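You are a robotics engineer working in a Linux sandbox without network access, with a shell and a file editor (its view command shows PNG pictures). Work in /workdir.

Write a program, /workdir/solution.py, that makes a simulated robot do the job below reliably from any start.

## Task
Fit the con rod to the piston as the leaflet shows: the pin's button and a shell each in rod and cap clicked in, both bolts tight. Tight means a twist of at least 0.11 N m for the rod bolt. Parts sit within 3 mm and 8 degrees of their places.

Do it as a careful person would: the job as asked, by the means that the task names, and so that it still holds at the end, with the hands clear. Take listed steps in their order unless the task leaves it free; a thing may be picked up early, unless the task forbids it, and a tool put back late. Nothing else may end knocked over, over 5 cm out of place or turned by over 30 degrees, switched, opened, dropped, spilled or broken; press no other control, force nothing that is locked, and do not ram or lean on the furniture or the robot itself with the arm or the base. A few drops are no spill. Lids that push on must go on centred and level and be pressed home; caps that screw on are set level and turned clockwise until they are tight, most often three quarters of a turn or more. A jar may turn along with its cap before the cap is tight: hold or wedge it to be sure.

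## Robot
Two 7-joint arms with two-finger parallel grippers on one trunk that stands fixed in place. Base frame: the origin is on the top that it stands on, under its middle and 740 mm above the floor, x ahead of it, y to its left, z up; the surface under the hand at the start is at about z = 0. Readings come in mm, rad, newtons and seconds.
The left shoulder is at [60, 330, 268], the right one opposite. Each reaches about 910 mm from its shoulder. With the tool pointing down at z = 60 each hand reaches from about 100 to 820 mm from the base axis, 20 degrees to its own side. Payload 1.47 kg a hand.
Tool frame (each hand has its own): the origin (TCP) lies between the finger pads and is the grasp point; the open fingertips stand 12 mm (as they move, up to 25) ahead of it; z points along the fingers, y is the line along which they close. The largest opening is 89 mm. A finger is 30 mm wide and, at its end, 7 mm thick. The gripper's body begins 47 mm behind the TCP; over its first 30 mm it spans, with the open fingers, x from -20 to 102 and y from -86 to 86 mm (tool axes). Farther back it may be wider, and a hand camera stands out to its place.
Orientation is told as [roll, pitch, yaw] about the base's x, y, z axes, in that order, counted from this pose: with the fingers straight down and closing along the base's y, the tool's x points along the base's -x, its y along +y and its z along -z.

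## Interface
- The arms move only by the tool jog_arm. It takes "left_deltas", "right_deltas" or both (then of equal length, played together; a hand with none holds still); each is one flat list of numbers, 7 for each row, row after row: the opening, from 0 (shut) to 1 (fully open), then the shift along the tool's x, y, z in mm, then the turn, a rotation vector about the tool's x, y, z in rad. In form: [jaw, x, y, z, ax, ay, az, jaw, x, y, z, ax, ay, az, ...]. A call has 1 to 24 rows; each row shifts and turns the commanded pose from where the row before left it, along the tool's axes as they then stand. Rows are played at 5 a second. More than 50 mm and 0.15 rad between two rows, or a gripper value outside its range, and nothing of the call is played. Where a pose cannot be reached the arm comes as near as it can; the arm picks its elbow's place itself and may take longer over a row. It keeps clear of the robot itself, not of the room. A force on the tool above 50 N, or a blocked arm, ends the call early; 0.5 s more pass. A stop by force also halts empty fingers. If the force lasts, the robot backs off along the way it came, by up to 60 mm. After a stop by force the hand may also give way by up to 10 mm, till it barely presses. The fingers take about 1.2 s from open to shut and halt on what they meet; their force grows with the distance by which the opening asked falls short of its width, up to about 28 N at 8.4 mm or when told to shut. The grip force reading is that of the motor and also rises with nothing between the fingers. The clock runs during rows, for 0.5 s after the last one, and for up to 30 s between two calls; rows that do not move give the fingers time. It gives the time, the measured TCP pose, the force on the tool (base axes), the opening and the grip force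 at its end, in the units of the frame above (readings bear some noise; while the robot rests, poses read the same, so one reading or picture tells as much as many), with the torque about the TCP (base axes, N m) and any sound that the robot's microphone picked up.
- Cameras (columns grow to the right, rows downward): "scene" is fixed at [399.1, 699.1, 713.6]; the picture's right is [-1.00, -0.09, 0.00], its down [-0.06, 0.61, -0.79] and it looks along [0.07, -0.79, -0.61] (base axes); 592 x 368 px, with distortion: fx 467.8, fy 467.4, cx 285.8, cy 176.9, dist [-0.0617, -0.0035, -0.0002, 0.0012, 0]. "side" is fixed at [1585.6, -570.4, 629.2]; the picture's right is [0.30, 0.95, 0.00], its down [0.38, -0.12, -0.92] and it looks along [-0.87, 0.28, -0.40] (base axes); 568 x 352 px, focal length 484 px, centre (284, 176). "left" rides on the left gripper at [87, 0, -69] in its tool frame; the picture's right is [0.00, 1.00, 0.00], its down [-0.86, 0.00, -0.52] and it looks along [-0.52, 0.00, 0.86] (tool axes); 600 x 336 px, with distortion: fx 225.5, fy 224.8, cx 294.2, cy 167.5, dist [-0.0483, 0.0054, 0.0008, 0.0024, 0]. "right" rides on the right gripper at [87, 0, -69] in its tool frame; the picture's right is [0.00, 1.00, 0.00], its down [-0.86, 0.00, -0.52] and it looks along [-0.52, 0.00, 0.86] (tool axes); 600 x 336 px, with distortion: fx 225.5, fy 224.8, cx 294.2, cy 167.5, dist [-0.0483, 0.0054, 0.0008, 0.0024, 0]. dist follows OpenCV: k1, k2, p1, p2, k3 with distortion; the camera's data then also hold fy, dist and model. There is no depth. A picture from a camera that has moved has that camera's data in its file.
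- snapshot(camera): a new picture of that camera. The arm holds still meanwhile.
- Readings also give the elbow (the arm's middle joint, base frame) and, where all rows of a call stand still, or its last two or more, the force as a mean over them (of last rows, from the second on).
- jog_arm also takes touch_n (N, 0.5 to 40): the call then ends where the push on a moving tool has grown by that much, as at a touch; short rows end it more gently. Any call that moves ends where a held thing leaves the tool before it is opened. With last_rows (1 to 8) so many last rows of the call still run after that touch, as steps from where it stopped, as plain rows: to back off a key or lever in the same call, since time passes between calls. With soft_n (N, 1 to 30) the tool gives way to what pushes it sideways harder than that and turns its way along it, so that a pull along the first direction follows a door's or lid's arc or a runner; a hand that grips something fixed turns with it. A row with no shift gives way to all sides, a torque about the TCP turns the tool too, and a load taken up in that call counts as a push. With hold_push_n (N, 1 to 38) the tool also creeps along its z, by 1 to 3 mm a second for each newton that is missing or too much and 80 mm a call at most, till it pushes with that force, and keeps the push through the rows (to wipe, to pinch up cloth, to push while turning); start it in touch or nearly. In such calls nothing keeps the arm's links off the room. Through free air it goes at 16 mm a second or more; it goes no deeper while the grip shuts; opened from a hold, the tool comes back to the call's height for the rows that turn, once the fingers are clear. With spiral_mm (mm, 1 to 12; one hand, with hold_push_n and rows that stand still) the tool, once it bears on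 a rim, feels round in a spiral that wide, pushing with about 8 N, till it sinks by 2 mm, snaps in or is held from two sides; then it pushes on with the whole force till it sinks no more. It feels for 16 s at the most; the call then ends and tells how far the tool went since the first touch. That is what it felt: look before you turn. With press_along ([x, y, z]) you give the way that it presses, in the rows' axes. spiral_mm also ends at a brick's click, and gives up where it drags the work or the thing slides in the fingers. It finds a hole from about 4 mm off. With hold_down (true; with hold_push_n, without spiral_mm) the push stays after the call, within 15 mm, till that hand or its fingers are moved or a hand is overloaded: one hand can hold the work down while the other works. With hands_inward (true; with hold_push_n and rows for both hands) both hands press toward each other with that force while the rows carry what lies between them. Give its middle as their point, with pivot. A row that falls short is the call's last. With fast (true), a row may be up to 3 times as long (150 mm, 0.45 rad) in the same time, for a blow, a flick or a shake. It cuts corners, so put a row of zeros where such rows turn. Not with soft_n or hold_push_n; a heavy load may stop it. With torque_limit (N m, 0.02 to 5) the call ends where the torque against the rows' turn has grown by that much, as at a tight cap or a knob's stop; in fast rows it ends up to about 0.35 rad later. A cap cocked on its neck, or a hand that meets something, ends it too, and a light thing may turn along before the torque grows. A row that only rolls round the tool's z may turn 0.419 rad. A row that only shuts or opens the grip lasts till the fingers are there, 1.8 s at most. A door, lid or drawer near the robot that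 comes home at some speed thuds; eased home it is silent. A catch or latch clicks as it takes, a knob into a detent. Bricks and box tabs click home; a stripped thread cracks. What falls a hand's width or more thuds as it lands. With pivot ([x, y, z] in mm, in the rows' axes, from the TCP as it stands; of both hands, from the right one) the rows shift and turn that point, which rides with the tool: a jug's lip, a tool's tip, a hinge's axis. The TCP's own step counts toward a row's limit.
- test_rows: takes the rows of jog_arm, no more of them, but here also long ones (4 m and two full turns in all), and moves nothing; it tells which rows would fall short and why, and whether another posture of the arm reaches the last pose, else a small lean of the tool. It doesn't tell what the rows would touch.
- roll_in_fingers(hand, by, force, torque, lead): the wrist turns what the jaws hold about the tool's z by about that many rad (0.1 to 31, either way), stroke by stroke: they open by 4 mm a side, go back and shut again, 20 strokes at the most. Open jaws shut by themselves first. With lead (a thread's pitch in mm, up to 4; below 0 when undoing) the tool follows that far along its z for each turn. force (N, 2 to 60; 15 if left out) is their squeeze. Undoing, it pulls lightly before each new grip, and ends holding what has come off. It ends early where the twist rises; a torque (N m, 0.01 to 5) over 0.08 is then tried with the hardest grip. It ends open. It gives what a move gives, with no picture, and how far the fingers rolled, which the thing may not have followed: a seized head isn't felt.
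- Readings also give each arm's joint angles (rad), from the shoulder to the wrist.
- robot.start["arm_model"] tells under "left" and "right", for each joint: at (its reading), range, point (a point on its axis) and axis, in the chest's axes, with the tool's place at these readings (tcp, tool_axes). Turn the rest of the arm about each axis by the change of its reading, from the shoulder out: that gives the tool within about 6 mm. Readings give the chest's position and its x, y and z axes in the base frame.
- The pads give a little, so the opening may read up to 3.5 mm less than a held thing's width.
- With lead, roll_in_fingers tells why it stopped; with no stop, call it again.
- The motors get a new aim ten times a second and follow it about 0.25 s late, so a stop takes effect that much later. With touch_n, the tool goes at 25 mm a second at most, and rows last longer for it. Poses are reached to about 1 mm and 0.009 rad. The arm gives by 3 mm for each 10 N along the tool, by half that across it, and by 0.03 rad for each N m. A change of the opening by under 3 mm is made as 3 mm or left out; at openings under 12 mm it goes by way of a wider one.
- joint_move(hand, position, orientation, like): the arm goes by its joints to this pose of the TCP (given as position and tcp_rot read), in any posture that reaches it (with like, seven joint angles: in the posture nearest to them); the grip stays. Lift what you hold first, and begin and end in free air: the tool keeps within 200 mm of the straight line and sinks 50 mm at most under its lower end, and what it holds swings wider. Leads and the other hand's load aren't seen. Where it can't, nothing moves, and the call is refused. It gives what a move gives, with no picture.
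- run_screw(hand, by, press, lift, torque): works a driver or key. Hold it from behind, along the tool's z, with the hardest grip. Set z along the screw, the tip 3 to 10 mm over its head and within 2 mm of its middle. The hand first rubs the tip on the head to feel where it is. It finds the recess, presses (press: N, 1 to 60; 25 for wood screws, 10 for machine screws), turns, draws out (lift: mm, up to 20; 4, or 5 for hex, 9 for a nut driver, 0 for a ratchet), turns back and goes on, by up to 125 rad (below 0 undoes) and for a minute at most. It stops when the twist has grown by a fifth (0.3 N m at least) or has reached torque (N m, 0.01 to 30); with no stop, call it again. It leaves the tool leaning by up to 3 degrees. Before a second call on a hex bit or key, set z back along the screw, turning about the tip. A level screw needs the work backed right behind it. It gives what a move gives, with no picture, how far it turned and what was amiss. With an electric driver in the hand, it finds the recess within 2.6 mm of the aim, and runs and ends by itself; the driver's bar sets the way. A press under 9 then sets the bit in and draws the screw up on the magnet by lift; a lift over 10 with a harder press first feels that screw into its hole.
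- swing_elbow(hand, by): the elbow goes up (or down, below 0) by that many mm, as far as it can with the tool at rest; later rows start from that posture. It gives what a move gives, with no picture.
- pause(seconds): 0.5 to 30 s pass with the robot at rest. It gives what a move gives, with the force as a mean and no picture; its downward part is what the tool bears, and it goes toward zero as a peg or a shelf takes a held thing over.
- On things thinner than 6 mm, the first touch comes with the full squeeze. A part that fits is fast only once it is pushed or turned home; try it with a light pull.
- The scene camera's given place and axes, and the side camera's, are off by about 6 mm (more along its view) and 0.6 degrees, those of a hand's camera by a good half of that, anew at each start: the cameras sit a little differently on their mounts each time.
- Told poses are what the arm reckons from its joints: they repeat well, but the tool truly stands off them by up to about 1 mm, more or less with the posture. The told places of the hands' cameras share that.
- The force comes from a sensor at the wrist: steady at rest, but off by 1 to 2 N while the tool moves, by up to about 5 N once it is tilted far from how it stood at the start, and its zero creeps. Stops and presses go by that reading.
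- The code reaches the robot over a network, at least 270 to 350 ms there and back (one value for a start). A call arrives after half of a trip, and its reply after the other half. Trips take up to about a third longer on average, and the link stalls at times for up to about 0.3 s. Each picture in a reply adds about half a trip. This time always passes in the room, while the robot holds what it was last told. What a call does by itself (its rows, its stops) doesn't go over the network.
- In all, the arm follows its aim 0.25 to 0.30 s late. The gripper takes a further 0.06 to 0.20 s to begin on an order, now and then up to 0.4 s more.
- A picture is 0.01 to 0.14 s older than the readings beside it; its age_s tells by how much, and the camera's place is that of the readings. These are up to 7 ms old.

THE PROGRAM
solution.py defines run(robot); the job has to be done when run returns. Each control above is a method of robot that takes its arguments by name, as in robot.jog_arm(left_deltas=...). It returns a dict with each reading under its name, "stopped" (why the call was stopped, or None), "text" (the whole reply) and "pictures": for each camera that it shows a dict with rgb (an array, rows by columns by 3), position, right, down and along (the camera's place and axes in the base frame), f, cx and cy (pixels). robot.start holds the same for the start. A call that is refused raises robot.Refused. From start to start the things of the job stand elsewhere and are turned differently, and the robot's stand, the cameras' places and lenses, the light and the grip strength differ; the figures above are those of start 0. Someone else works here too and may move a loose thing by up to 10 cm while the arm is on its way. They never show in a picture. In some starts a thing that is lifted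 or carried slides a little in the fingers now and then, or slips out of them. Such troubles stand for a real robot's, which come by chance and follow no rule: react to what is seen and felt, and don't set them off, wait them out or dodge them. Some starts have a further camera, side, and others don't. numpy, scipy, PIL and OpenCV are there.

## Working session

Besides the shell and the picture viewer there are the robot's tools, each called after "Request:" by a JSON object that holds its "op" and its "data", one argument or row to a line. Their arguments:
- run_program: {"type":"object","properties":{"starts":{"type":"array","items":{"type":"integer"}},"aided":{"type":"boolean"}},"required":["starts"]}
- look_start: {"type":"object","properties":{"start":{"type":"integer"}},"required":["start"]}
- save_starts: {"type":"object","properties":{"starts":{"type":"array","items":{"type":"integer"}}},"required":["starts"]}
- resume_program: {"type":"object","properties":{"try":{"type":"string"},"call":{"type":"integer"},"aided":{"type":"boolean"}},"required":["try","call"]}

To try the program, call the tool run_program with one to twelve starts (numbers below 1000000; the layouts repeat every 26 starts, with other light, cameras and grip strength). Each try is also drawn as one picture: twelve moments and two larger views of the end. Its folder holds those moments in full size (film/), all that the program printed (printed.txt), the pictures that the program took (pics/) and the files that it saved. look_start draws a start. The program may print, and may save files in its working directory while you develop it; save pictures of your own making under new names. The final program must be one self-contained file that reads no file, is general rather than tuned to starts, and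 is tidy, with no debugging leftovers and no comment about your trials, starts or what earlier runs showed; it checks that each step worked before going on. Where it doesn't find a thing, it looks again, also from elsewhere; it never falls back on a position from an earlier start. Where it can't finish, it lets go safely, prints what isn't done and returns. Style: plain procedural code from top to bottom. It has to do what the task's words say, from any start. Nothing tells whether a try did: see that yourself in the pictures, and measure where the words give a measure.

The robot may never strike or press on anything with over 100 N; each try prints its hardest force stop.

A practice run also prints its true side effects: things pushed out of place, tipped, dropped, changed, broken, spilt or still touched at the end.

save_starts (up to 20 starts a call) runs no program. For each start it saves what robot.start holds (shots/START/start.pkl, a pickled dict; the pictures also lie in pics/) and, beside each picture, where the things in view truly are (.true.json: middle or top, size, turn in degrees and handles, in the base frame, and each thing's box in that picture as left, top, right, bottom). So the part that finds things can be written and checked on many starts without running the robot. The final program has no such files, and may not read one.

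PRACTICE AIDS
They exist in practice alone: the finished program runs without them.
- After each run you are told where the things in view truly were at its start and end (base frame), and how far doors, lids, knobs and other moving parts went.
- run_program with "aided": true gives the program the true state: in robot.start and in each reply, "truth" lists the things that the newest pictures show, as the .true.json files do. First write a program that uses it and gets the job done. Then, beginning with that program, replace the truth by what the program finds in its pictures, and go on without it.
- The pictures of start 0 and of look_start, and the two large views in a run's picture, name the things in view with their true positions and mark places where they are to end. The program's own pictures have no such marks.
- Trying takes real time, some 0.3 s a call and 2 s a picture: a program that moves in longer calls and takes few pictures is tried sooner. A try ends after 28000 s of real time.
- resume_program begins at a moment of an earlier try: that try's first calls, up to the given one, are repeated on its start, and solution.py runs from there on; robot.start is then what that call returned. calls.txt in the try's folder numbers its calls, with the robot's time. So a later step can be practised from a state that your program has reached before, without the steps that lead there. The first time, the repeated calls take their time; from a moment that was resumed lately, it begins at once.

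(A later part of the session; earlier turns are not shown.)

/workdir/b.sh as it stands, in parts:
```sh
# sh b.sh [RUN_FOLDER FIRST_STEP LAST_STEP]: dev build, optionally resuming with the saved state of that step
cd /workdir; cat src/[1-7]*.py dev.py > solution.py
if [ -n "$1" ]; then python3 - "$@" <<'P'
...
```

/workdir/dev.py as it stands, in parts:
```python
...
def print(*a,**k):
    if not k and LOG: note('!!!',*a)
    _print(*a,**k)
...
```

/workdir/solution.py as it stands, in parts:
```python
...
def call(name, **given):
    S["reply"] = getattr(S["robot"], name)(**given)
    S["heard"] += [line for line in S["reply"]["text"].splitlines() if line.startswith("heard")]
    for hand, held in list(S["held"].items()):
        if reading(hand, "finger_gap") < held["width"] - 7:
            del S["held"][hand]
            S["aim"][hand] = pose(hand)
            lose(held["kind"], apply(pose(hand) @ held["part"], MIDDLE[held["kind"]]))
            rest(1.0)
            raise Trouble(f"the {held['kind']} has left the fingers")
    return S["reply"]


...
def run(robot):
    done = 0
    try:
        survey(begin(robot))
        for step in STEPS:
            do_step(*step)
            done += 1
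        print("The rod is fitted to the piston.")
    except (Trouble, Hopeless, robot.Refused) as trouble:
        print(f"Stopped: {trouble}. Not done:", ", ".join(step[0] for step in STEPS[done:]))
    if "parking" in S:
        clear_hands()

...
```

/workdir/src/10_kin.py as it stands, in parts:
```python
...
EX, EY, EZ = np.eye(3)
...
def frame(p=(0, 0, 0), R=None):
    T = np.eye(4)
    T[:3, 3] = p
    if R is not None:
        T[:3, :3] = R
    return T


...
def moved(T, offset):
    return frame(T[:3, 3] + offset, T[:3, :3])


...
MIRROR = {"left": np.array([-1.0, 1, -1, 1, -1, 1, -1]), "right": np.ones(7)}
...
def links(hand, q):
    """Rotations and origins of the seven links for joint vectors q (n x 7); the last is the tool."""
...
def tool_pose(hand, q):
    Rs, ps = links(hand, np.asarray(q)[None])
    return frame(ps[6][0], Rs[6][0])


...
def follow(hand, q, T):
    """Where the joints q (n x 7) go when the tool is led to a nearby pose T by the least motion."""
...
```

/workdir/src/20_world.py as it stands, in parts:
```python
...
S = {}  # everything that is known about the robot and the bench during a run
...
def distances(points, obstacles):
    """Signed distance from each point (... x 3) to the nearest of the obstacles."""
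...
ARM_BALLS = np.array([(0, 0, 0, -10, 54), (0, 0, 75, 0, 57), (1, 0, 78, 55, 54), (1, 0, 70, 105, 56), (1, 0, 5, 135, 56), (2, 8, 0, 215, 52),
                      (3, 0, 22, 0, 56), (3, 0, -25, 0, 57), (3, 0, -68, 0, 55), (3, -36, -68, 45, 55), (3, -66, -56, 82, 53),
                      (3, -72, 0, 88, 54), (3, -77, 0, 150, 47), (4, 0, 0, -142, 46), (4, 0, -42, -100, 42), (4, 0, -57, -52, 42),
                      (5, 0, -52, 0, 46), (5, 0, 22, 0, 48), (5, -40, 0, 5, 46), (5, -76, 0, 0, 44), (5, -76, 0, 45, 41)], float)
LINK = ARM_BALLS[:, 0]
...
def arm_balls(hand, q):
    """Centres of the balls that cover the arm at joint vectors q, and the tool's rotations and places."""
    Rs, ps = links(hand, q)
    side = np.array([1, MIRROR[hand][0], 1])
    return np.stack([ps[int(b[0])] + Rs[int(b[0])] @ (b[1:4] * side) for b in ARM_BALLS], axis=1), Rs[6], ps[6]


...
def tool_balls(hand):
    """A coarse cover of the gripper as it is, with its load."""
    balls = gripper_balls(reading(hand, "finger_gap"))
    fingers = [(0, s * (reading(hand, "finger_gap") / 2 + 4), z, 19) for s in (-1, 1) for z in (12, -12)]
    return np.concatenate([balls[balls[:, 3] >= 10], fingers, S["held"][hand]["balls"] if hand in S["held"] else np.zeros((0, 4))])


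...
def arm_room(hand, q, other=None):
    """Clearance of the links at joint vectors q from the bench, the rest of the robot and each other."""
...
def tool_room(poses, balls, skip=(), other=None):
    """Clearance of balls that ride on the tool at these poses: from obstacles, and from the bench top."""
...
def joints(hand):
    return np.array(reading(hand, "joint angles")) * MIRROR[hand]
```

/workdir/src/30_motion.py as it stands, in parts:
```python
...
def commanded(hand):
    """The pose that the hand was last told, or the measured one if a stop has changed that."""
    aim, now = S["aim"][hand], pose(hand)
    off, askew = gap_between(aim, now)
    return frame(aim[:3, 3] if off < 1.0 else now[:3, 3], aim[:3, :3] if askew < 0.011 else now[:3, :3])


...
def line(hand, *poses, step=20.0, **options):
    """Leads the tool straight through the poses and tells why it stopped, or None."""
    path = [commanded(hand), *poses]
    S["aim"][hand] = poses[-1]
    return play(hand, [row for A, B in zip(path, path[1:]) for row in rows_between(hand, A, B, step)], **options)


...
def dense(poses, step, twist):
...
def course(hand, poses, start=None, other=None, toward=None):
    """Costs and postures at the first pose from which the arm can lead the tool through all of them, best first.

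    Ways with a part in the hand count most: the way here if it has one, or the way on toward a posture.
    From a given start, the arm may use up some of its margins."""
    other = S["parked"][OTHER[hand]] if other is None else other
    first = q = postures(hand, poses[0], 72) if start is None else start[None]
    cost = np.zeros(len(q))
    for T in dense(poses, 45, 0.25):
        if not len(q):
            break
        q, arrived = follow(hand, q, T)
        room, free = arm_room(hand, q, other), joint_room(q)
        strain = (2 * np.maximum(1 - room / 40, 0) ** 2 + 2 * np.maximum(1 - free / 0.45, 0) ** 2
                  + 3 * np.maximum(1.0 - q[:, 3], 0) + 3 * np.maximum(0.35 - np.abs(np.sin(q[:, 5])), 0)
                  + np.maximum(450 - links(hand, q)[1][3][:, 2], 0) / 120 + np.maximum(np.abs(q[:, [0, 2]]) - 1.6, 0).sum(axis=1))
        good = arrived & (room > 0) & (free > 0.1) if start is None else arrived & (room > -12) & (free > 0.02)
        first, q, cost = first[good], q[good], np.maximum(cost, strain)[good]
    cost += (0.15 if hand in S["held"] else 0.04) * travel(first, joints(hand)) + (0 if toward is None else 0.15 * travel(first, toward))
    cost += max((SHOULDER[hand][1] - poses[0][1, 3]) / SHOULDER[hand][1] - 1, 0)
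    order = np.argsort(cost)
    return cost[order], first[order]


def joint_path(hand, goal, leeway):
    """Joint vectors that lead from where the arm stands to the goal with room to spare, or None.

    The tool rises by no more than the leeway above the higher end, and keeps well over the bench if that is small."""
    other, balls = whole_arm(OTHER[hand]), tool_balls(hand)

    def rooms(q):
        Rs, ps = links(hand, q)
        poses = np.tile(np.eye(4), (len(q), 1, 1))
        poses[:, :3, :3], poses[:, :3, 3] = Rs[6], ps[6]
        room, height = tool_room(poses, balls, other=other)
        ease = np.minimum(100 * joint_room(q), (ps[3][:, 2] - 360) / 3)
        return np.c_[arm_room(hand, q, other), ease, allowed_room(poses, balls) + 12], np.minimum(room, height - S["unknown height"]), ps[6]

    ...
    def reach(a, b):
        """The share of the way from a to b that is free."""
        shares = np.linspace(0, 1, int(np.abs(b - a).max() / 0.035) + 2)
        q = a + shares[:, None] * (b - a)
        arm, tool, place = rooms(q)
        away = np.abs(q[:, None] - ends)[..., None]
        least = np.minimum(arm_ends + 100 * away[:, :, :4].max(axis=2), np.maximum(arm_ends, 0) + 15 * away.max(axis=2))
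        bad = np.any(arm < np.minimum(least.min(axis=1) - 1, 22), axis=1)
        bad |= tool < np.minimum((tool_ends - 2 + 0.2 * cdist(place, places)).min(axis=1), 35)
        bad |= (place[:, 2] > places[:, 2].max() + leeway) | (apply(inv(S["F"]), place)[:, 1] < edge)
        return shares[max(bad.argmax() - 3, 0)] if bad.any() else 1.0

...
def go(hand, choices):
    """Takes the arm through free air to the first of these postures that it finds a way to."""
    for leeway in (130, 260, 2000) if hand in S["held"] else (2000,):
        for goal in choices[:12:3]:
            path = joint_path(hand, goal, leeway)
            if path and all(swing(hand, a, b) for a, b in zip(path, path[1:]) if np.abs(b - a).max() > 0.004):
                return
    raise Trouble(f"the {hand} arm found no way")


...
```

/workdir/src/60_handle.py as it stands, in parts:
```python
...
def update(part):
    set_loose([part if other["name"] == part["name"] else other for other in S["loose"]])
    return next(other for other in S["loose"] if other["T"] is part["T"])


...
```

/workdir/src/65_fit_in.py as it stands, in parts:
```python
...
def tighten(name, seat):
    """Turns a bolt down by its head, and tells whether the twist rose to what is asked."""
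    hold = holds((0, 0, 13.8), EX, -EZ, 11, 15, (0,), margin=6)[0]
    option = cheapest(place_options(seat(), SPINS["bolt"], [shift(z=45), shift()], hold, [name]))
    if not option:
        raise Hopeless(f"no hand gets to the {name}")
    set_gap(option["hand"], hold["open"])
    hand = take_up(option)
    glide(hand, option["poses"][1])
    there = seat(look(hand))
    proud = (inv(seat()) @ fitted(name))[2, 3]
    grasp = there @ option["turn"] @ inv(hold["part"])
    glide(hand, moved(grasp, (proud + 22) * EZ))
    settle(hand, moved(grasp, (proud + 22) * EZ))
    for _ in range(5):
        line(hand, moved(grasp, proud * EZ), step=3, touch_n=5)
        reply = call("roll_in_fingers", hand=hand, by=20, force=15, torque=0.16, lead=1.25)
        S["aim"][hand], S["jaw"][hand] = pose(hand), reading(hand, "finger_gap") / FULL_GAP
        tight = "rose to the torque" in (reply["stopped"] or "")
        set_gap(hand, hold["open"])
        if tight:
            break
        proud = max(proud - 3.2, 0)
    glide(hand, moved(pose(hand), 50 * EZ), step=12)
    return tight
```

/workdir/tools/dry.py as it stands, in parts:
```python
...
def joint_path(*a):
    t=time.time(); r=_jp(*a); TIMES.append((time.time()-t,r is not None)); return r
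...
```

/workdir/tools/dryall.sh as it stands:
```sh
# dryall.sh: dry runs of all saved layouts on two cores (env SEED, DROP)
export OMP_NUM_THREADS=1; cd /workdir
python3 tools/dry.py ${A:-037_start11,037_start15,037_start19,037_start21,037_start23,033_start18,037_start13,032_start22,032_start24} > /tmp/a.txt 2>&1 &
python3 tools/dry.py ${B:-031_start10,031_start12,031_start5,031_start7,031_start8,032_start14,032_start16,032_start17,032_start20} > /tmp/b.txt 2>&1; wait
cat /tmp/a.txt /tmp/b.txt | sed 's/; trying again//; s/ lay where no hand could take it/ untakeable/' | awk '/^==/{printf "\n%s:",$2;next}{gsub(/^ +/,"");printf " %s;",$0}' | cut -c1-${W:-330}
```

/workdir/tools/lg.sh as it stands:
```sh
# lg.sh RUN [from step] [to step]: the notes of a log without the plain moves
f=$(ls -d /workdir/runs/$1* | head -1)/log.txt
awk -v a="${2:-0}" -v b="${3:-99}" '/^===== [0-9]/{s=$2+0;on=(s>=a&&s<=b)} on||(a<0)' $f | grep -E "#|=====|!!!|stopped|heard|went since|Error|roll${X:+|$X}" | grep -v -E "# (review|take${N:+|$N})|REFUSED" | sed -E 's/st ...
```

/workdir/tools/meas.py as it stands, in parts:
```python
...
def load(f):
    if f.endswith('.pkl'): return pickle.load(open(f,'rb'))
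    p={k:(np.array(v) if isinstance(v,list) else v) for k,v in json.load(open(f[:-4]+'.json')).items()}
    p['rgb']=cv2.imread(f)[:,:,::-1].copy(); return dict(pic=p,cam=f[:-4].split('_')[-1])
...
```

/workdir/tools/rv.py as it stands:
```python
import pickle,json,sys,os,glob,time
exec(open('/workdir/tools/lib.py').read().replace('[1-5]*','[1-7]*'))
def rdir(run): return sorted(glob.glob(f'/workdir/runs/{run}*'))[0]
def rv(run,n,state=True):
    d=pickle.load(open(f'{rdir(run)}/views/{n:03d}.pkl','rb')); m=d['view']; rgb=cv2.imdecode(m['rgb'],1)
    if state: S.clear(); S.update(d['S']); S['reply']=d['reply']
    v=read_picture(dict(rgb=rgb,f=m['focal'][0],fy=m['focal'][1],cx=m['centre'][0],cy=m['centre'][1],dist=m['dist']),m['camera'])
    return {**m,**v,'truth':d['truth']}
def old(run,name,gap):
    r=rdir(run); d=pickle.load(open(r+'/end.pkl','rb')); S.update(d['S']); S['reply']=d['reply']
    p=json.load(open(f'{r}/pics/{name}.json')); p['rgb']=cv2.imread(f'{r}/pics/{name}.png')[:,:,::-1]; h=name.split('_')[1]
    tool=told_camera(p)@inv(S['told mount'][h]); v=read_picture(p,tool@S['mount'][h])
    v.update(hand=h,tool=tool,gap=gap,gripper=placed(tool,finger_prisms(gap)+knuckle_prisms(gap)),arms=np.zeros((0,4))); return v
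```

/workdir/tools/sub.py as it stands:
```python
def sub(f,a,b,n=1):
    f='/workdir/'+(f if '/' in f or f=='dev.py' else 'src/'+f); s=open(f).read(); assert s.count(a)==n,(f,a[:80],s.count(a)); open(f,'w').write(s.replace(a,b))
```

```bash
cd /workdir; cat src/55_look.py
```

```text
# ----------------------------------------------------------------------------------------------
# Taking pictures and finding the fixture
# ----------------------------------------------------------------------------------------------
BENCH_LOW, BENCH_HIGH = np.array([-660.0, -248.0]), np.array([600.0, 500.0])  # in the fixture's frame


def told_camera(picture):
    return frame(picture["position"], axes(picture["along"], picture["down"]))


def gripper_prisms(hand):
    gap = reading(hand, "finger_gap")
    return placed(pose(hand), finger_prisms(gap) + knuckle_prisms(gap))


def hand_view(hand, picture):
    view = read_picture(picture, pose(hand) @ S["mount"][hand])
    gap = reading(hand, "finger_gap")
    gripper = gripper_prisms(hand) + (gripper_prisms(OTHER[hand]) if gap_between(*map(pose, HANDS))[0] < 200 else [])
    view.update(hand=hand, tool=pose(hand), gap=gap, gripper=gripper, arms=np.concatenate([whole_arm(OTHER[hand]), whole_arm(hand)[np.flatnonzero(LINK < 5)]]))
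    return view


def look(hand):
    return hand_view(hand, S["robot"].snapshot(camera=hand)["pictures"][hand])


def mount_ways(view, shifts, turns):
    return freedoms(view["camera"][:3, 3], view["tool"][:3, :3], (shifts,) * 3, (turns,) * 3)


def finger_sight(view, ways):
    return view, shape(finger_prisms(view["gap"]), 0.8), view["tool"], ways, placed(view["tool"], knuckle_prisms(view["gap"]))


def correct_mount(views, move):
    """Corrects a hand's camera by the move that its first view took for the things that it shows."""
    view = views[0]
    S["mount"][view["hand"]] = mount = inv(displaced(view["tool"], move)) @ view["camera"]
    for view in views:
        view["camera"] = view["tool"] @ mount


def calibrate_on_fingers(views):
    """Finds how a hand's camera sits on its mount from pictures of the hand's own fingers."""
    sights = [finger_sight(view, mount_ways(view, 4, 0.4)) for view in views]
    amount, _ = max((align(sights, True) for _ in range(5)), key=lambda found: found[1])
    correct_mount(views, amount @ sights[0][3])


def calibrate_on_fixture(views, F):
    """Fits the fixture's pose and both cameras' mounts together, and tells how well they fit."""
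    for search in (True, False, False):
        if search:
            F = fit(views, SHAPES["fixture"], F, freedoms(F[:3, 3], np.eye(3), (6, 6, 0), (0, 0, 1.5)), placed(F, PRISMS["piston"]))[0]
        own = np.zeros((15, 6))
        own[12:] = freedoms(F[:3, 3], np.eye(3), (3, 3, 0), (0, 0, 0.5))
        sights, firsts = [], {}
        for view in views:
            ways = np.zeros((15, 6))
            ways[6 * HANDS.index(view["hand"]):][:6] = mount_ways(view, 1.5, 0.4)
            firsts.setdefault(view["hand"], ways)
            sights += [finger_sight(view, ways), (view, SHAPES["fixture"], F, ways + own, view["gripper"] + placed(F, PRISMS["piston"]))]
        amount, quality = align(sights, False)
        F = displaced(F, amount @ own)
        for hand, ways in firsts.items():
            correct_mount([view for view in views if view["hand"] == hand], amount @ ways)
    return F, quality


def colours(view):
    """Where a picture is blue, and how green and how bright it is (as logarithms)."""
    r, g, b = np.moveaxis(cv2.GaussianBlur(view["rgb"], (0, 0), 0.7) + 4, 2, 0)
    return (b > 1.1 * g + 2) & (g > 1.08 * r + 3), np.log(g / r), np.log(r + g + b)


def best_place(evidence, marks, angles):
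    """The pose on the bench at which the marks (x, y, z, layer) gather the most evidence, and how much.

    Evidence is a list of views, each with its layers: pictures of what speaks for a mark and against it."""
    step, pad, size = 6.0, 75, (150, 290)
    grid = np.stack(np.meshgrid(np.arange(-pad, size[0] + pad), np.arange(-pad, size[1] + pad) - size[1] // 2, indexing="ij"), axis=2) * step
    votes = {(z, layer): sum(sample(layers[layer], project(view, np.dstack([grid, np.full(grid.shape[:2], z)]))) for view, layers in evidence)
             for z, layer in {mark[2:] for mark in marks}}
    found = []
    for angle in angles:
        cells = pad + np.round(apply(turn(EZ, angle), np.array(marks)[:, :3]) / step).astype(int)
        score = sum(votes[mark[2:]][i:i + size[0], j:j + size[1]] for mark, (i, j, _) in zip(marks, cells))
        i, j = np.unravel_index(score.argmax(), score.shape)
        found.append((shift(*grid[pad + i, pad + j]) @ turn(EZ, angle), score[i, j] / len(marks)))
    return max(found, key=lambda entry: entry[1])


def rough_fixture(views):
    """The fixture's pose from where the pictures show the blue of its posts and holders."""
    marks = [(s * x, 0, z, 0) for s in SIDES for x, z in ((64, 60), (64, 100), (64, 140), (64, 175), (45, 175))]
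    marks += [(0, s * 48, 15, 0) for s in SIDES] + [(x, 45, 5, 0) for x in (190, 250, 310, -420, -355, -290)]
    away = [cv2.distanceTransform((~colours(view)[0]).astype(np.uint8), cv2.DIST_L2, 3) for view in views]
    return best_place([(view, [np.exp(-(np.minimum(d, 30) / 6) ** 2) - 0.35]) for view, d in zip(views, away)], marks, rad(np.arange(0, 360, 2)))


def view_options(target, distance, slants=(0, 25, 45), azimuths=np.arange(0, 360, 45)):
    """Tool poses from which a hand's camera looks at a point."""
    found = []
    for slant in rad(slants):
        for azimuth in rad(azimuths):
            ahead = np.sin(slant) * heading(azimuth) - np.cos(slant) * EZ
            down = np.cos(slant) * heading(azimuth) + np.sin(slant) * EZ
            for side in SIDES if slant else (1,):
                T = frame(target - distance * ahead, axes(ahead, side * down)) @ inv(S["told mount"]["right"])
                room, height = tool_room([T], gripper_balls(FULL_GAP))
                if min(room[0] - 15, height[0] - S["unknown height"] - 15) > 0:
                    found.append({"poses": [T], "cost": 2.5 * abs(slant - rad(slants[0])) + max(1 - room[0] / 60, 0)})
    return found


def view_from(option):
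    hand = take_up(option)
    if hand in S["held"]:
        return examine(hand)
    if reading(hand, "finger_gap") < FULL_GAP - 4:
        set_gap(hand, FULL_GAP)
    return look(hand)


def tour(targets, height):
    """Views of these points from above, as far as they can be reached."""
    hands = list(S["held"]) or HANDS
    options = [cheapest(view_options(target, height) + view_options(target, height + 120, (40, 55)), hands) for target in targets]
    views = []
    for option in sorted(filter(None, options), key=lambda o: o["hand"]):
        try:
            views.append(view_from(cheapest([option], [option["hand"]]) or option))
        except Trouble as trouble:
            print("a view is left out:", trouble)
    return views


def set_fixture(F):
    S["F"] = F
    S["obstacles"].update(bench_obstacles(F))


def set_leaflet(T):
    S["fitted"]["leaflet"] = ("leaflet", T)
    S["obstacles"]["leaflet"] = [block(T @ shift(y=-96) @ turn(EX, rad(54.3)), (-214, -3, -80), (214, 330, 4)), block(T, (-214, 0, 0), (214, 100, 130))]
```

```bash
cd /workdir; cat > tools/t63.py <<'E'
# t63.py RUNPREFIX: least true-posture clearances of the arms at all views
exec(open('tools/rv.py').read())
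np.set_printoptions(precision=1,suppress=True,linewidth=200)
for run in sorted(glob.glob(f'runs/{sys.argv[1]}*')):
    d=pickle.load(open(run+'/step0.pkl','rb')); O=d['S']['obstacles']; res={}; lf=[]
    for f in sorted(glob.glob(run+'/views/*.pkl')):
        d=pickle.load(open(f,'rb')); S.clear(); S.update(d['S']); S['reply']=d['reply']; h=d['view']['hand']
        c=arm_balls(h,joints(h)[None])[0][0]
        for n in ('leaflet','wall','posts','cartons','mast'):
            if n in O:
                x=distances(c,O[n])-ARM_BALLS[:,4]; x[LINK==0]+=30
                res[n]=min(res.get(n,(999,)),(round(float(x.min())),f[-7:-4],int(x.argmin())))
        tr=[(f[-7:-4],x['centre'][:2]) for x in d['truth'] or [] if 'leaflet' in x['name']]
        if tr and (not lf or tr[0][1]!=lf[-1][1]): lf+=tr
    print(run[5:],{k:v for k,v in res.items() if v[0]<25},lf)
E
python3 tools/t63.py 039; python3 tools/t63.py 037
```

```text
039_start105 {} [('003', [347.0, -629.0])]
039_start118 {'wall': (21, '151', 6)} [('003', [344.0, -608.0])]
039_start119 {} [('003', [456.0, 341.0])]
039_start120 {'posts': (24, '453', 20)} [('003', [288.0, -600.0])]
039_start121 {'leaflet': (5, '064', 19)} [('003', [392.0, -663.0]), ('064', [394.0, -666.0])]
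039_start122 {'leaflet': (21, '070', 19)} [('003', [439.0, -657.0])]
039_start124 {} [('003', [457.0, -681.0])]
039_start126 {'wall': (5, '008', 7)} [('003', [349.0, -561.0])]
039_start128 {'wall': (19, '499', 6)} [('003', [373.0, -705.0])]
039_start129 {'leaflet': (14, '064', 19)} [('003', [423.0, -645.0])]
037_start11 {'leaflet': (14, '199', 19)} [('003', [532.0, -86.0]), ('079', [535.0, -88.0]), ('160', [537.0, -88.0])]
037_start13 {'wall': (12, '411', 8)} [('003', [323.0, -609.0])]
037_start15 {'leaflet': (1, '090', 16)} [('003', [456.0, 341.0]), ('088', [459.0, 345.0])]
037_start19 {'leaflet': (10, '068', 19)} [('003', [531.0, 211.0])]
037_start21 {'leaflet': (21, '066', 19)} [('019', [562.0, 514.0]), ('333', [567.0, 514.0])]
037_start23 {} [('022', [574.0, 609.0])]
```

```bash
cd /workdir; ls runs/039_start121/film runs/039_start121/pics | head -30 | tr '\n' ' '; python3 - <<'E'
import json,glob
for f in sorted(glob.glob('/workdir/shots/17/*.true.json')+glob.glob('/workdir/shots/17/pics/*.true.json'))[:4]:
    d=json.load(open(f)); d=d if isinstance(d,list) else d.get('things',d)
    print(f,[t for t in d if 'leaflet' in t['name']])
E
grep -n -A14 "def find_leaflet" src/57_find.py
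```

```text
runs/039_start121/film: 00_0s.png 01_38s.png 02_100s.png 03_143s.png 04_208s.png 05_293s.png 06_404s.png 07_558s.png 08_767s.png 09_960s.png 10_1165s.png 11_1299s.png  runs/039_start121/pics: 000_left.json 000_left.png 000_right.json 000_right.png 000_scene.json 000_scene.png 000_side.json 000_side.png 003_left.json 003_left.png 006_left.json 006_left.png 009_right.json 009_right.png 012_right.json /workdir/shots/17/pics/000_left.true.json [{'name': 'leaflet', 'centre': [392.0, -663.0, 133.0], 'size': [420.0, 193.0, 265.0], 'yaw': 133.0, 'tilt': 0, 'foot_top_z': [0.0, 265.0], 'box': [-16, 13, 39, 192]}]
/workdir/shots/17/pics/000_right.true.json [{'name': 'leaflet', 'centre': [392.0, -663.0, 133.0], 'size': [420.0, 193.0, 265.0], 'yaw': 133.0, 'tilt': 0, 'foot_top_z': [0.0, 265.0], 'box': [5, -14, 362, 277]}]
/workdir/shots/17/pics/000_scene.true.json [{'name': 'leaflet', 'centre': [392.0, -663.0, 133.0], 'size': [420.0, 193.0, 265.0], 'yaw': 133.0, 'tilt': 0, 'foot_top_z': [0.0, 265.0], 'box': [8, 57, 213, 242]}]
/workdir/shots/17/pics/000_side.true.json [{'name': 'leaflet', 'centre': [392.0, -663.0, 133.0], 'size': [420.0, 193.0, 265.0], 'yaw': 133.0, 'tilt': 0, 'foot_top_z': [0.0, 265.0], 'box': [279, 48, 417, 173]}]
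49:def find_leaflet(views):
50-    """The leaflet's pose, from a pale board that has the green mat before it and beside it, and how well that fits."""
51-    evidence = []
52-    for view in map(read_bench, views):
53-        usual = np.percentile(view["green"][view["free"] > 0], 75) if view["free"].any() else 1.0
54-        mat = np.clip(view["green"] / usual * 4 - 1.5, 0, 1).astype(np.float32)
55-        evidence.append((view, [(1 - mat) * view["free"] - 2 * mat, (2 * mat - 1) * view["free"]]))
56-    marks = [(x, -95 + 0.72 * z, z, 0) for x in (-200, -100, 0, 100, 200) for z in (10, 80, 160, 250)]
57-    marks += [(x, -108, 0, 1) for x in np.arange(-200, 201, 40)] + [(s * 222, y, 0, 1) for s in SIDES for y in (-100, -80)]
58-    ahead = np.arctan2(S["F"][1, 0], S["F"][0, 0])
59-    T, score = best_place(evidence, marks, ahead + rad(np.arange(-50, 51, 2)))
60-    return fit(views, SHAPES["leaflet"], T, freedoms(T[:3, 3], np.eye(3), (5, 5, 0), (0, 0, 1.2)))[0], score
61-
62-
63-def surface_points(kind):
```

View /workdir/runs/039_start121/film/04_208s.png

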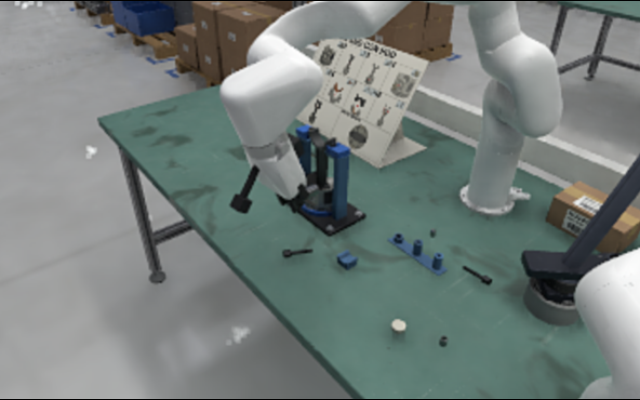

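```bash
cd /workdir; awk '/^===== 0/{on=1} /^===== 1 /{on=0} on' runs/039_start129/log.txt | cut -c1-150 | grep -v -E "snapshot|# review" | head -70
```

```text
===== 0 the rod in the piston call 43 146s
44 joint r [232.3 -63.7 327.9] f [-0.1 -0.3 0.3] g 88.7  dq 0.01
45 joint r [410.9 -56.4 295.9] f [-0.6 -0.1 0.4] g 88.7  dq 0.04
46 joint r [588.3 -142.8 230.7] f [0.1 -0.7 -0.4] g 88.7  dq 0.02
47 joint r [711.8 -303.8 138.1] f [-0.1 0.7 0.6] g 88.7  dq 0.01
48 jog_a r r: 2 [711.6 -304.1 138.3] f [0.0 0.4 0.4] g 36.7  
  # identify rod 0 0.32 [ 711. -304.  12.] [ 0. -0.  0.2] TRUE [ 0.6 -0.  0.4] tilt 90/90 [0.57 0.57 0.57 0.57] 
50 jog_a r r: 3 [710.5 -303.3 78.3] f [0.2 -0.3 -0.2] g 36.7  
  # identify rod 0 0.27 [ 711. -304.  12.] [ 0. -0.2 -0. ] TRUE [0.6 0.2 0.4] tilt 90/90 [0.2 0.24 0.07 0.07] 3s
52 jog_a r r: 1 [710.5 -303.2 78.6] f [0.0 -0.2 0.1] g 36.7  
53 jog_a r r: 13 touc: 5 [711.4 -303.3 28.1] f [-0.1 0.0 0.0] g 36.7  
54 jog_a r r: 2 [711.4 -303.6 28.4] f [-0.8 -0.3 0.5] g 26.9  
55 jog_a r r: 7 [710.5 -303.6 96.2] f [-0.3 0.1 -4.2] g 26.9  
  # examine rod [-0. -0.1 -0.  0.  0.1 -0. ] TRUE [ 0.1 -0.1 -0.5] tilt 90/90 [0.57] 
  # take rod right [7] 4.6 26s
  # fetch right 3.1 [ 0.7  0.7 -0.13] 27s
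57 joint r [653.4 -343.3 129.2] f [0.2 0.3 -3.8] g 26.9  dq 0.04
58 joint r [595.9 -369.6 244.1] f [0.2 -0.4 -4.2] g 26.9  dq 0.05
59 joint r [603.1 -416.5 164.9] f [0.4 -0.4 -3.9] g 26.9  dq 0.06
60 joint r [577.7 -504.4 118.5] f [-0.1 -0.6 -4.7] g 26.9  dq 0.06
61 joint r [463.9 -411.1 179.9] f [0.1 -0.8 -3.6] g 26.9  dq 0.04
62 joint r [377.3 -329.8 215.1] f [0.3 -0.4 -4.4] g 26.9  dq 0.01
63 jog_a r r: 5 touc: 12 [377.7 -329.6 159.5] f [0.0 -0.6 -4.1] g 26.9  
  # examine rod [ 0.  0. -0.1 0. -0.  0. ] TRUE [ 0. -0.3 -0.5] tilt 0/0 [0.49 0.49 0.49 0.49] 
  # refresh [-0.04 0.53 0.1 ] pis: [0.0 0.1 0.0 0.0 0.0 -0.1] [135.0 45.0] [0.55 0.55] 
65 jog_a r r: 1 [377.7 -329.8 159.6] f [0.0 -0.7 -3.8] g 26.9  
66 jog_a r r: 12 touc: 6 [440.2 -265.7 159.8] f [0.3 -0.7 -3.9] g 26.9  
67 jog_a r r: 1 [440.7 -266.7 160.2] f [-0.1 -0.4 -4.3] g 26.9  
68 jog_a r r: 1 [440.6 -265.6 160.3] f [0.3 -0.7 -4.0] g 26.9  
69 jog_a r r: 17 touc: 6 [440.8 -265.4 114.7] f [-0.2 -1.6 -4.1] g 26.9 stopped in row 17 right hand: touch 
70 jog_a r r: 2 [440.8 -265.4 114.7] f [0.2 -0.5 0.1] g 36.0  
71 jog_a r r: 5 [402.0 -303.9 121.1] f [-0.1 -0.2 0.1] g 36.0  
  # insert rod [ 0.  0. -0.1] 46s
72 jog_a r r: 2 [402.3 -303.7 121.1] f [-0.4 -0.4 0.1] g 0.0  
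!!! the rod in the piston: the right arm found no way; trying again
73 jog_a r r: 2 [402.3 -303.7 121.1] f [-0.1 -0.3 -0.1] g 0.0  
!!! the rod in the piston: the right arm found no way; trying again
74 jog_a r r: 2 [402.3 -303.7 121.1] f [0.0 -0.1 0.1] g 0.0  
!!! the rod in the piston: the right arm found no way; trying again
75 jog_a r r: 2 [402.3 -303.7 121.1] f [0.1 -0.1 0.0] g 0.0  
76 joint r [333.6 -278.2 193.0] f [0.4 -0.4 -0.2] g 0.0  dq 0.05
77 joint r [218.8 -181.6 144.2] f [-0.1 -0.4 -0.2] g 0.0  dq 0.01
78 joint r [377.4 -278.7 326.2] f [0.1 -0.5 0.6] g 0.0  dq 0.05
79 joint r [341.4 -237.8 251.9] f [0.2 0.2 0.0] g 0.0  dq 0.02
80 joint r [453.1 -254.8 322.4] f [0.3 -0.2 -0.5] g 0.0  dq 0.00
81 joint r [453.0 -254.4 262.2] f [0.0 0.4 -0.1] g 0.0  dq 0.00
  # refresh [-0.16 0.54 -0.03] pis: [-0.0 -0.1 0.0 0.0 0.0 0.1] rod: [0.3 -0.4 194.0 -0.0 -0.0 0.1] [135.0 45.0] [0.66 0.66] 
83 jog_a r r: 5 touc: 12 [452.5 -254.0 207.7] f [0.3 0.0 -0.3] g 0.0  
84 jog_a r r: 1 [452.5 -254.1 206.3] f [0.1 -0.2 -0.1] g 0.0  
85 jog_a r r: 1 [452.5 -254.1 206.4] f [0.0 -0.1 -0.2] g 0.0  
86 jog_a r r: 2 touc: 4 [452.6 -253.9 204.4] f [0.2 0.1 0.0] g 0.0  
87 jog_a r r: 11 touc: 4 [452.7 -254.2 198.4] f [-0.6 0.3 0.8] g 0.0 stopped in row 8 right hand: touch 
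88 jog_a r r: 7 [453.0 -254.3 262.7] f [0.5 -0.1 -0.3] g 0.0  
  # press rod 0.4 39s
```

```bash
cd /workdir; cat > tools/t64.py <<'E'
exec(open('tools/rv.py').read())
np.set_printoptions(precision=1,suppress=True,linewidth=200)
def case(run,view,place,goalcall):
    d=pickle.load(open(rdir(run)+f'/views/{view:03d}.pkl','rb')); reply=d['reply']; h=d['view']['hand']
    d=pickle.load(open(rdir(run)+'/step1.pkl','rb')); S.clear(); S.update(d['S']); S['reply']=dict(reply)
    q=joints(h)[None]; T0=tool_pose(h,q[0])
    for T in dense([T0,frame(place,T0[:3,:3])],15,.1): q,_=follow(h,q,T)
    S['reply'][h+'_joint angles']=q[0]*MIRROR[h]; S['reply'][h+'_finger_gap']=0.
    goal=[np.array(l.split()[2:9],float)*MIRROR[h] for l in open(rdir(run)+'/jm.txt') if int(l.split()[0])==goalcall][0]
    print('room',arm_room(h,q),'elbow',links(h,q)[1][3], tool_room([tool_pose(h,q[0])],tool_balls(h)))
    for k in range(5):
        t=time.time(); p=joint_path(h,goal,2000); print(p and len(p),'%.1fs'%(time.time()-t),end='; ',flush=True)
    for dz in (20,40,60,90,120):
        r=follow(h,q,moved(tool_pose(h,q[0]),dz*EZ))[0]; print(dz,arm_room(h,r),tool_room([tool_pose(h,r[0])],tool_balls(h))[0],end=' ')
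    print()
case('039_start129',64,(402.3,-303.7,121.1),81)
E
python3 tools/t64.py
```

```text
room [12.4] elbow [[ 222.  -236.8  499.6]] (array([32.3]), array([73.2]))
None 4.0s; None 4.2s; None 4.1s; None 4.1s; None 4.1s; 20 [20.8] [32.2] 40 [26.9] [27.3] 60 [22.5] [27.2] 90 [18.2] [30.1] 120 [17.1] [48.8] 
```

```bash
cd /workdir; cp -r src src_bak_039; cat tools/sub.py; python3 - <<'E'
exec(open('tools/sub.py').read())
f='src/30_motion.py'
sub(f,'''def joint_path(hand, goal, leeway):
    """Joint vectors that lead from where the arm stands to the goal with room to spare, or None.

    The tool rises by no more than the leeway above the higher end, and keeps well over the bench if that is small."""''',
'''def joint_path(hand, goal, leeway, margin):
    """Joint vectors that lead from where the arm stands to the goal with a margin of room round it, or None.

    The tool rises by no more than the leeway above the higher end, and keeps well over the bench if that is small.
    The elbow stays high, since the robot takes another posture than the one asked if that is low."""''')
sub(f,"(ps[3][:, 2] - 360) / 3","(ps[3][:, 2] - 415) / 3")
sub(f,"np.minimum(least.min(axis=1) - 1, 22)","np.minimum(least.min(axis=1) - 1, margin)")
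sub(f,".min(axis=1), 35)",".min(axis=1), 1.6 * margin)")
sub(f,'''    for leeway in (130, 260, 2000) if hand in S["held"] else (2000,):
        for goal in choices[:12:3]:
            path = joint_path(hand, goal, leeway)''','''    for leeway, margin in ((130, 22), (260, 22), (2000, 22), (2000, 11))[0 if hand in S["held"] else 2:]:
        for goal in choices[:12:3]:
            path = joint_path(hand, goal, leeway, margin)''')
sub(f,'''        strain = (2 * np.maximum(1 - room / 40, 0) ** 2 + 2 * np.maximum(1 - free / 0.45, 0) ** 2
                  + 3 * np.maximum(1.0 - q[:, 3], 0) + 3 * np.maximum(0.35 - np.abs(np.sin(q[:, 5])), 0)
                  + np.maximum(450 - links(hand, q)[1][3][:, 2], 0) / 120 + np.maximum(np.abs(q[:, [0, 2]]) - 1.6, 0).sum(axis=1))''',
'''        strain = (2 * np.maximum(1 - room / 40, 0) ** 2 + 2 * np.maximum(1 - room / 14, 0) ** 2 + 2 * np.maximum(1 - free / 0.45, 0) ** 2
                  + 3 * np.maximum(1.0 - q[:, 3], 0) + 3 * np.maximum(0.35 - np.abs(np.sin(q[:, 5])), 0)
                  + np.maximum(480 - links(hand, q)[1][3][:, 2], 0) / 120 + np.maximum(np.abs(q[:, [0, 2]]) - 1.6, 0).sum(axis=1))''')
f='src/65_fit_in.py'
sub(f,"        line(hand, moved(grasp, proud * EZ), step=3, touch_n=5)\n","        line(hand, frame(grasp[:3, 3] + proud * EZ, commanded(hand)[:3, :3]), step=3, touch_n=5)\n")
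E
sed -i 's/joint_path(h,goal,2000)/joint_path(h,goal,2000,11)/' tools/t64.py; python3 tools/t64.py; time sh tools/dryall.sh
```

```text
def sub(f,a,b,n=1):
    f='/workdir/'+(f if '/' in f or f=='dev.py' else 'src/'+f); s=open(f).read(); assert s.count(a)==n,(f,a[:80],s.count(a)); open(f,'w').write(s.replace(a,b))
room [12.4] elbow [[ 222.  -236.8  499.6]] (array([32.3]), array([73.2]))
6 1.6s; 6 0.4s; 4 1.3s; 4 0.1s; 5 0.1s; 20 [20.8] [32.2] 40 [26.9] [27.3] 60 [22.5] [27.2] 90 [18.2] [30.1] 120 [17.1] [48.8] 
Still running in the background as job /tmp/bash_jobs.1000/dfc460510ccc (pid 10283).
```

```bash
cd /workdir; W=140 X="spir" sh tools/lg.sh 039_start128 11 11 | head -70
```

```text
===== 11 the second bolt call 486 657s
 # identify bolt 0 0.57 [ 27 -140 7.] [0 0 0.] TRUE [ 0.3 -0.1 -0.8] tilt 85/85 [0.76 0.77] 
 # identify bolt 0 0.59 [ 27 -140 7.] [ 0 -0.1 -0 ] TRUE [ 0.3 -0.1 -0.7] tilt 85/85 [0.75 0.75] 
 # examine bolt [-0.1 -0.1 -0 0.2 -0.3 -0.3] TRUE [-0.6 0.3 -0.2] tilt 85/85 [0.63] 
 # fetch right 0.6 [ 0.58 -0.57 -0.58] 24s
 # examine bolt [ 0.2 0.1 0.3 -0.1 -0.8 0.1] TRUE [-0.9 -0.2 1 ] tilt 4/1 [0.44 0.48 0.45 0.45] 3s
 # refresh [ 0.3 -0.14 0.41] [0.63 0.63] 
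527 r r: 13 touc: 5 [342.2 -214.5 284.9] f [1.0 -0.3 -1.3] g 16.0 row 6 touch 
528 r r: 2 hold: 7 spir: 2.5 pres: [0.81 -0.01 0.59] [340.9 -216.7 283.6] f [1.8 0.6 4.5] g 16.0 [the right tool went since the first touch:
 # examine bolt [ 0.9 0 1 0.1 0.8 -0.2] TRUE [-2.2 0.1 1.2] tilt 6/1 [0.47 0.56 0.52 0.53] 3s
 # refresh [ 0.35 -0.01 0.12] [0.63 0.63] 
539 r r: 13 touc: 5 [341.9 -214.2 284.7] f [1.5 -0.3 -1.3] g 16.0 row 6 touch 
540 r r: 2 hold: 7 spir: 3.5 pres: [0.81 -0.0 0.59] [345.5 -214.5 274.0] f [1.9 -0.7 -0.3] g 16.0 row 2 it sank and bears again or is held f
 # examine bolt [-0.2 -0.1 -0.2 0.4 0.2 -0.6] TRUE [-4.8 -0.5 1.9] tilt 13/0 [0.48 0.48 0.49 0.48] 
 # refresh [ 0.12 -0 0.06] [0.63 0.63] 
545 r r: 13 touc: 5 [341.0 -214.7 273.6] f [1.2 -0.1 -1.2] g 16.0 row 10 touch 
546 r r: 2 hold: 7 spir: 4.5 pres: [0.82 -0.02 0.58] [340.2 -221.2 269.4] f [-0.5 -0.3 4.8] g 16.0 [the right tool went since the first touc
 # examine bolt [-3.3 0.1 -3 -0.3 -4.7 0.3] TRUE [ 1.4 0.4 -0.7] tilt 78/80 [0.47 0.65 0.65 0.65] 
560 r r: 6 touc: 4 [224.4 2.4 29.7] f [0.9 -2.2 1.4] g 16.0 row 6 touch 
 # put_down 15s
!!! the second bolt: the bolt did not go into its seat; trying again
 # identify bolt 0 0.59 [205 14 7.] [0 0 0.1] TRUE [-0.3 0.1 -0.5] tilt 85/85 [0.77 0.77] 
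 # identify bolt 0 0.59 [205 14 6.] [-0.3 -0.1 -0.1] TRUE [ 0 0.3 -0.4] tilt 85/85 [0.73 0.73] 
 # examine bolt [-0.1 -0.1 -0.1 -0.3 -0.1 0.4] TRUE [0.8 0.3 0.3] tilt 85/85 [0.66] 
 # fetch right 0.4 [ 0.21 -0.79 -0.57] 9s
 # examine bolt [-0 0 -0 0.2 -0.5 -0.3] TRUE [-0.1 0 0.8] tilt 4/1 [0.49 0.53 0.53 0.53] 
 # refresh [ 0.25 -0.08 0.29] [0.47 0.47] 
583 r r: 13 touc: 5 [354.6 -207.5 284.6] f [1.9 -0.8 -0.6] g 16.0 row 6 touch 
584 r r: 2 hold: 7 spir: 2.5 pres: [0.81 0.01 0.58] [352.2 -206.0 282.8] f [1.7 -1.6 3.6] g 16.0 [the right tool went since the first touch:
 # examine bolt [-0.1 -0.2 -0.2 0.4 0 -0.5] TRUE [-2.8 0.3 0.3] tilt 6/1 [0.38 0.38 0.39 0.39] 
 # refresh [ 0.11 -0.18 0.14] [0.49 0.48] 
592 r r: 13 touc: 5 [352.8 -208.7 283.0] f [2.0 -0.9 -0.9] g 16.0 row 6 touch 
593 r r: 2 hold: 7 spir: 3.5 pres: [0.81 -0.0 0.58] [352.3 -209.5 281.6] f [4.0 0.7 4.5] g 16.0 [the right tool went since the first touch: 
 # examine bolt [-0 -0 -0.1 0.1 -0 -0.1] TRUE [-3.1 0.7 -1 ] tilt 8/1 [0.33 0.38 0.39 0.38] 
 # refresh [ 0.05 -0.45 0.35] [0.48 0.49] 
601 r r: 13 touc: 5 [352.9 -208.7 281.2] f [2.1 -1.0 -0.6] g 16.0 row 7 touch 
602 r r: 2 hold: 7 spir: 4.5 pres: [0.82 -0.0 0.58] [357.6 -208.3 278.8] f [0.3 1.1 6.1] g 16.0 [the right tool went since the first touch: 
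 # examine bolt [-3.9 0.3 -3.6 1.7 -1.5 -2.2] TRUE [ 0.2 -0.1 -0.6] tilt 83/83 [0.45 0.61 0.62 0.61] 
614 r r: 6 touc: 4 [220.7 23.8 29.5] f [1.2 -2.1 1.1] g 16.0 row 6 touch 
 # put_down 13s
!!! the second bolt: the bolt did not go into its seat; trying again
 # identify bolt 0 0.48 [203 14 6.] [-0.1 -0 -0.1] TRUE [ 0.7 0.1 -0.3] tilt 85/85 [0.66 0.7 ] 
 # identify bolt 0 0.45 [204 14 6.] [ 0.2 -0 -0.7] TRUE [0.5 0.1 0.4] tilt 85/83 [0.57 0.62 0.58 0.63] 
 # examine bolt [ 0 -0 0 0 -0.4 0 ] TRUE [ 0.5 0.6 -0.2] tilt 85/83 [0.46 0.47 0.47 0.47] 
 # fetch right 0.4 [ 0.66 -0.66 -0.36] 12s
 # examine bolt [-0.1 0.1 -0 -0 0 0 ] TRUE [ 1 0.2 -0.8] tilt 1/1 [0.35 0.33 0.33 0.34] 
 # refresh [-0.09 -0.14 -0.23] [0.54 0.54] 
 # insert bolt [ 0 0 22.2] 26s
 # refresh [-0.19 0.2 0.05] [0.58 0.58] 
652 r r: 11 touc: 4 [358.6 -229.9 273.8] f [0.5 -1.2 0.5] g 0.0 row 3 touch 
 # press bolt 1 8.3 37s
```

```bash
cd /workdir; cat > tools/t65.py <<'E'
import glob,re
n=0;picks=0
for f in sorted(glob.glob('/workdir/runs/03[1-9]*/log.txt'))+sorted(glob.glob('/workdir/runs/04*/log.txt')):
    L=open(f).read().split('\n')
    if 'STRESS=0.' in open(f.replace('log.txt','solution.py')).read()[-40:]: continue
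    o=[]; since=0; picks+=sum('# take' in l for l in L)
    for i,l in enumerate(L):
        if re.match(r'\d+ jog_a \w \w: 2 ',l): grip=i
        if 'has left the fingers' in l:
            j=max(k for k in range(i) if re.match(r'\d+ (joint|jog_a)',L[k])); w=L[j].split()
            back=sum(bool(re.match(r'\d+ (joint|jog_a)',x)) for x in L[grip:j])
            o.append('%s %s+%d z%s'%(l.split(': the ')[1].split(' has')[0],w[1],back,re.search(r'\[\s*\S+\s+\S+\s+(\d+)',L[j])[1]))
    n+=1; print(f.split('/')[-2][:3]+'_'+f.split('start')[-1][:-8],'OK' if any('is fitted to' in l for l in L) else 'FAIL',o,end=' | ') if o else 0
print(n,picks)
E
python3 tools/t65.py
```

```text
031_5 OK ['copper shell joint+2 z316', 'bolt joint+3 z205', 'bolt joint+2 z175'] | 031_7 FAIL ['dowel jog_a+1 z71'] | 033_15 FAIL ['rod jog_a+1 z82'] | 033_18 FAIL ['pin joint+3 z126'] | 033_19 FAIL ['pin joint+4 z143'] | 033_21 FAIL ['rod joint+2 z105'] | 033_23 FAIL ['rod joint+4 z230'] | 037_13 OK ['pin joint+2 z119', 'bright shell jog_a+1 z95'] | 037_19 OK ['lined cap joint+3 z120', 'bolt joint+2 z100'] | 039_105 OK ['bright shell joint+2 z110', 'bolt jog_a+1 z77'] | 039_122 OK ['button joint+2 z133', 'copper shell jog_a+1 z68', 'bolt jog_a+1 z90'] | 039_128 OK ['rod joint+2 z125'] | 35 233
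```

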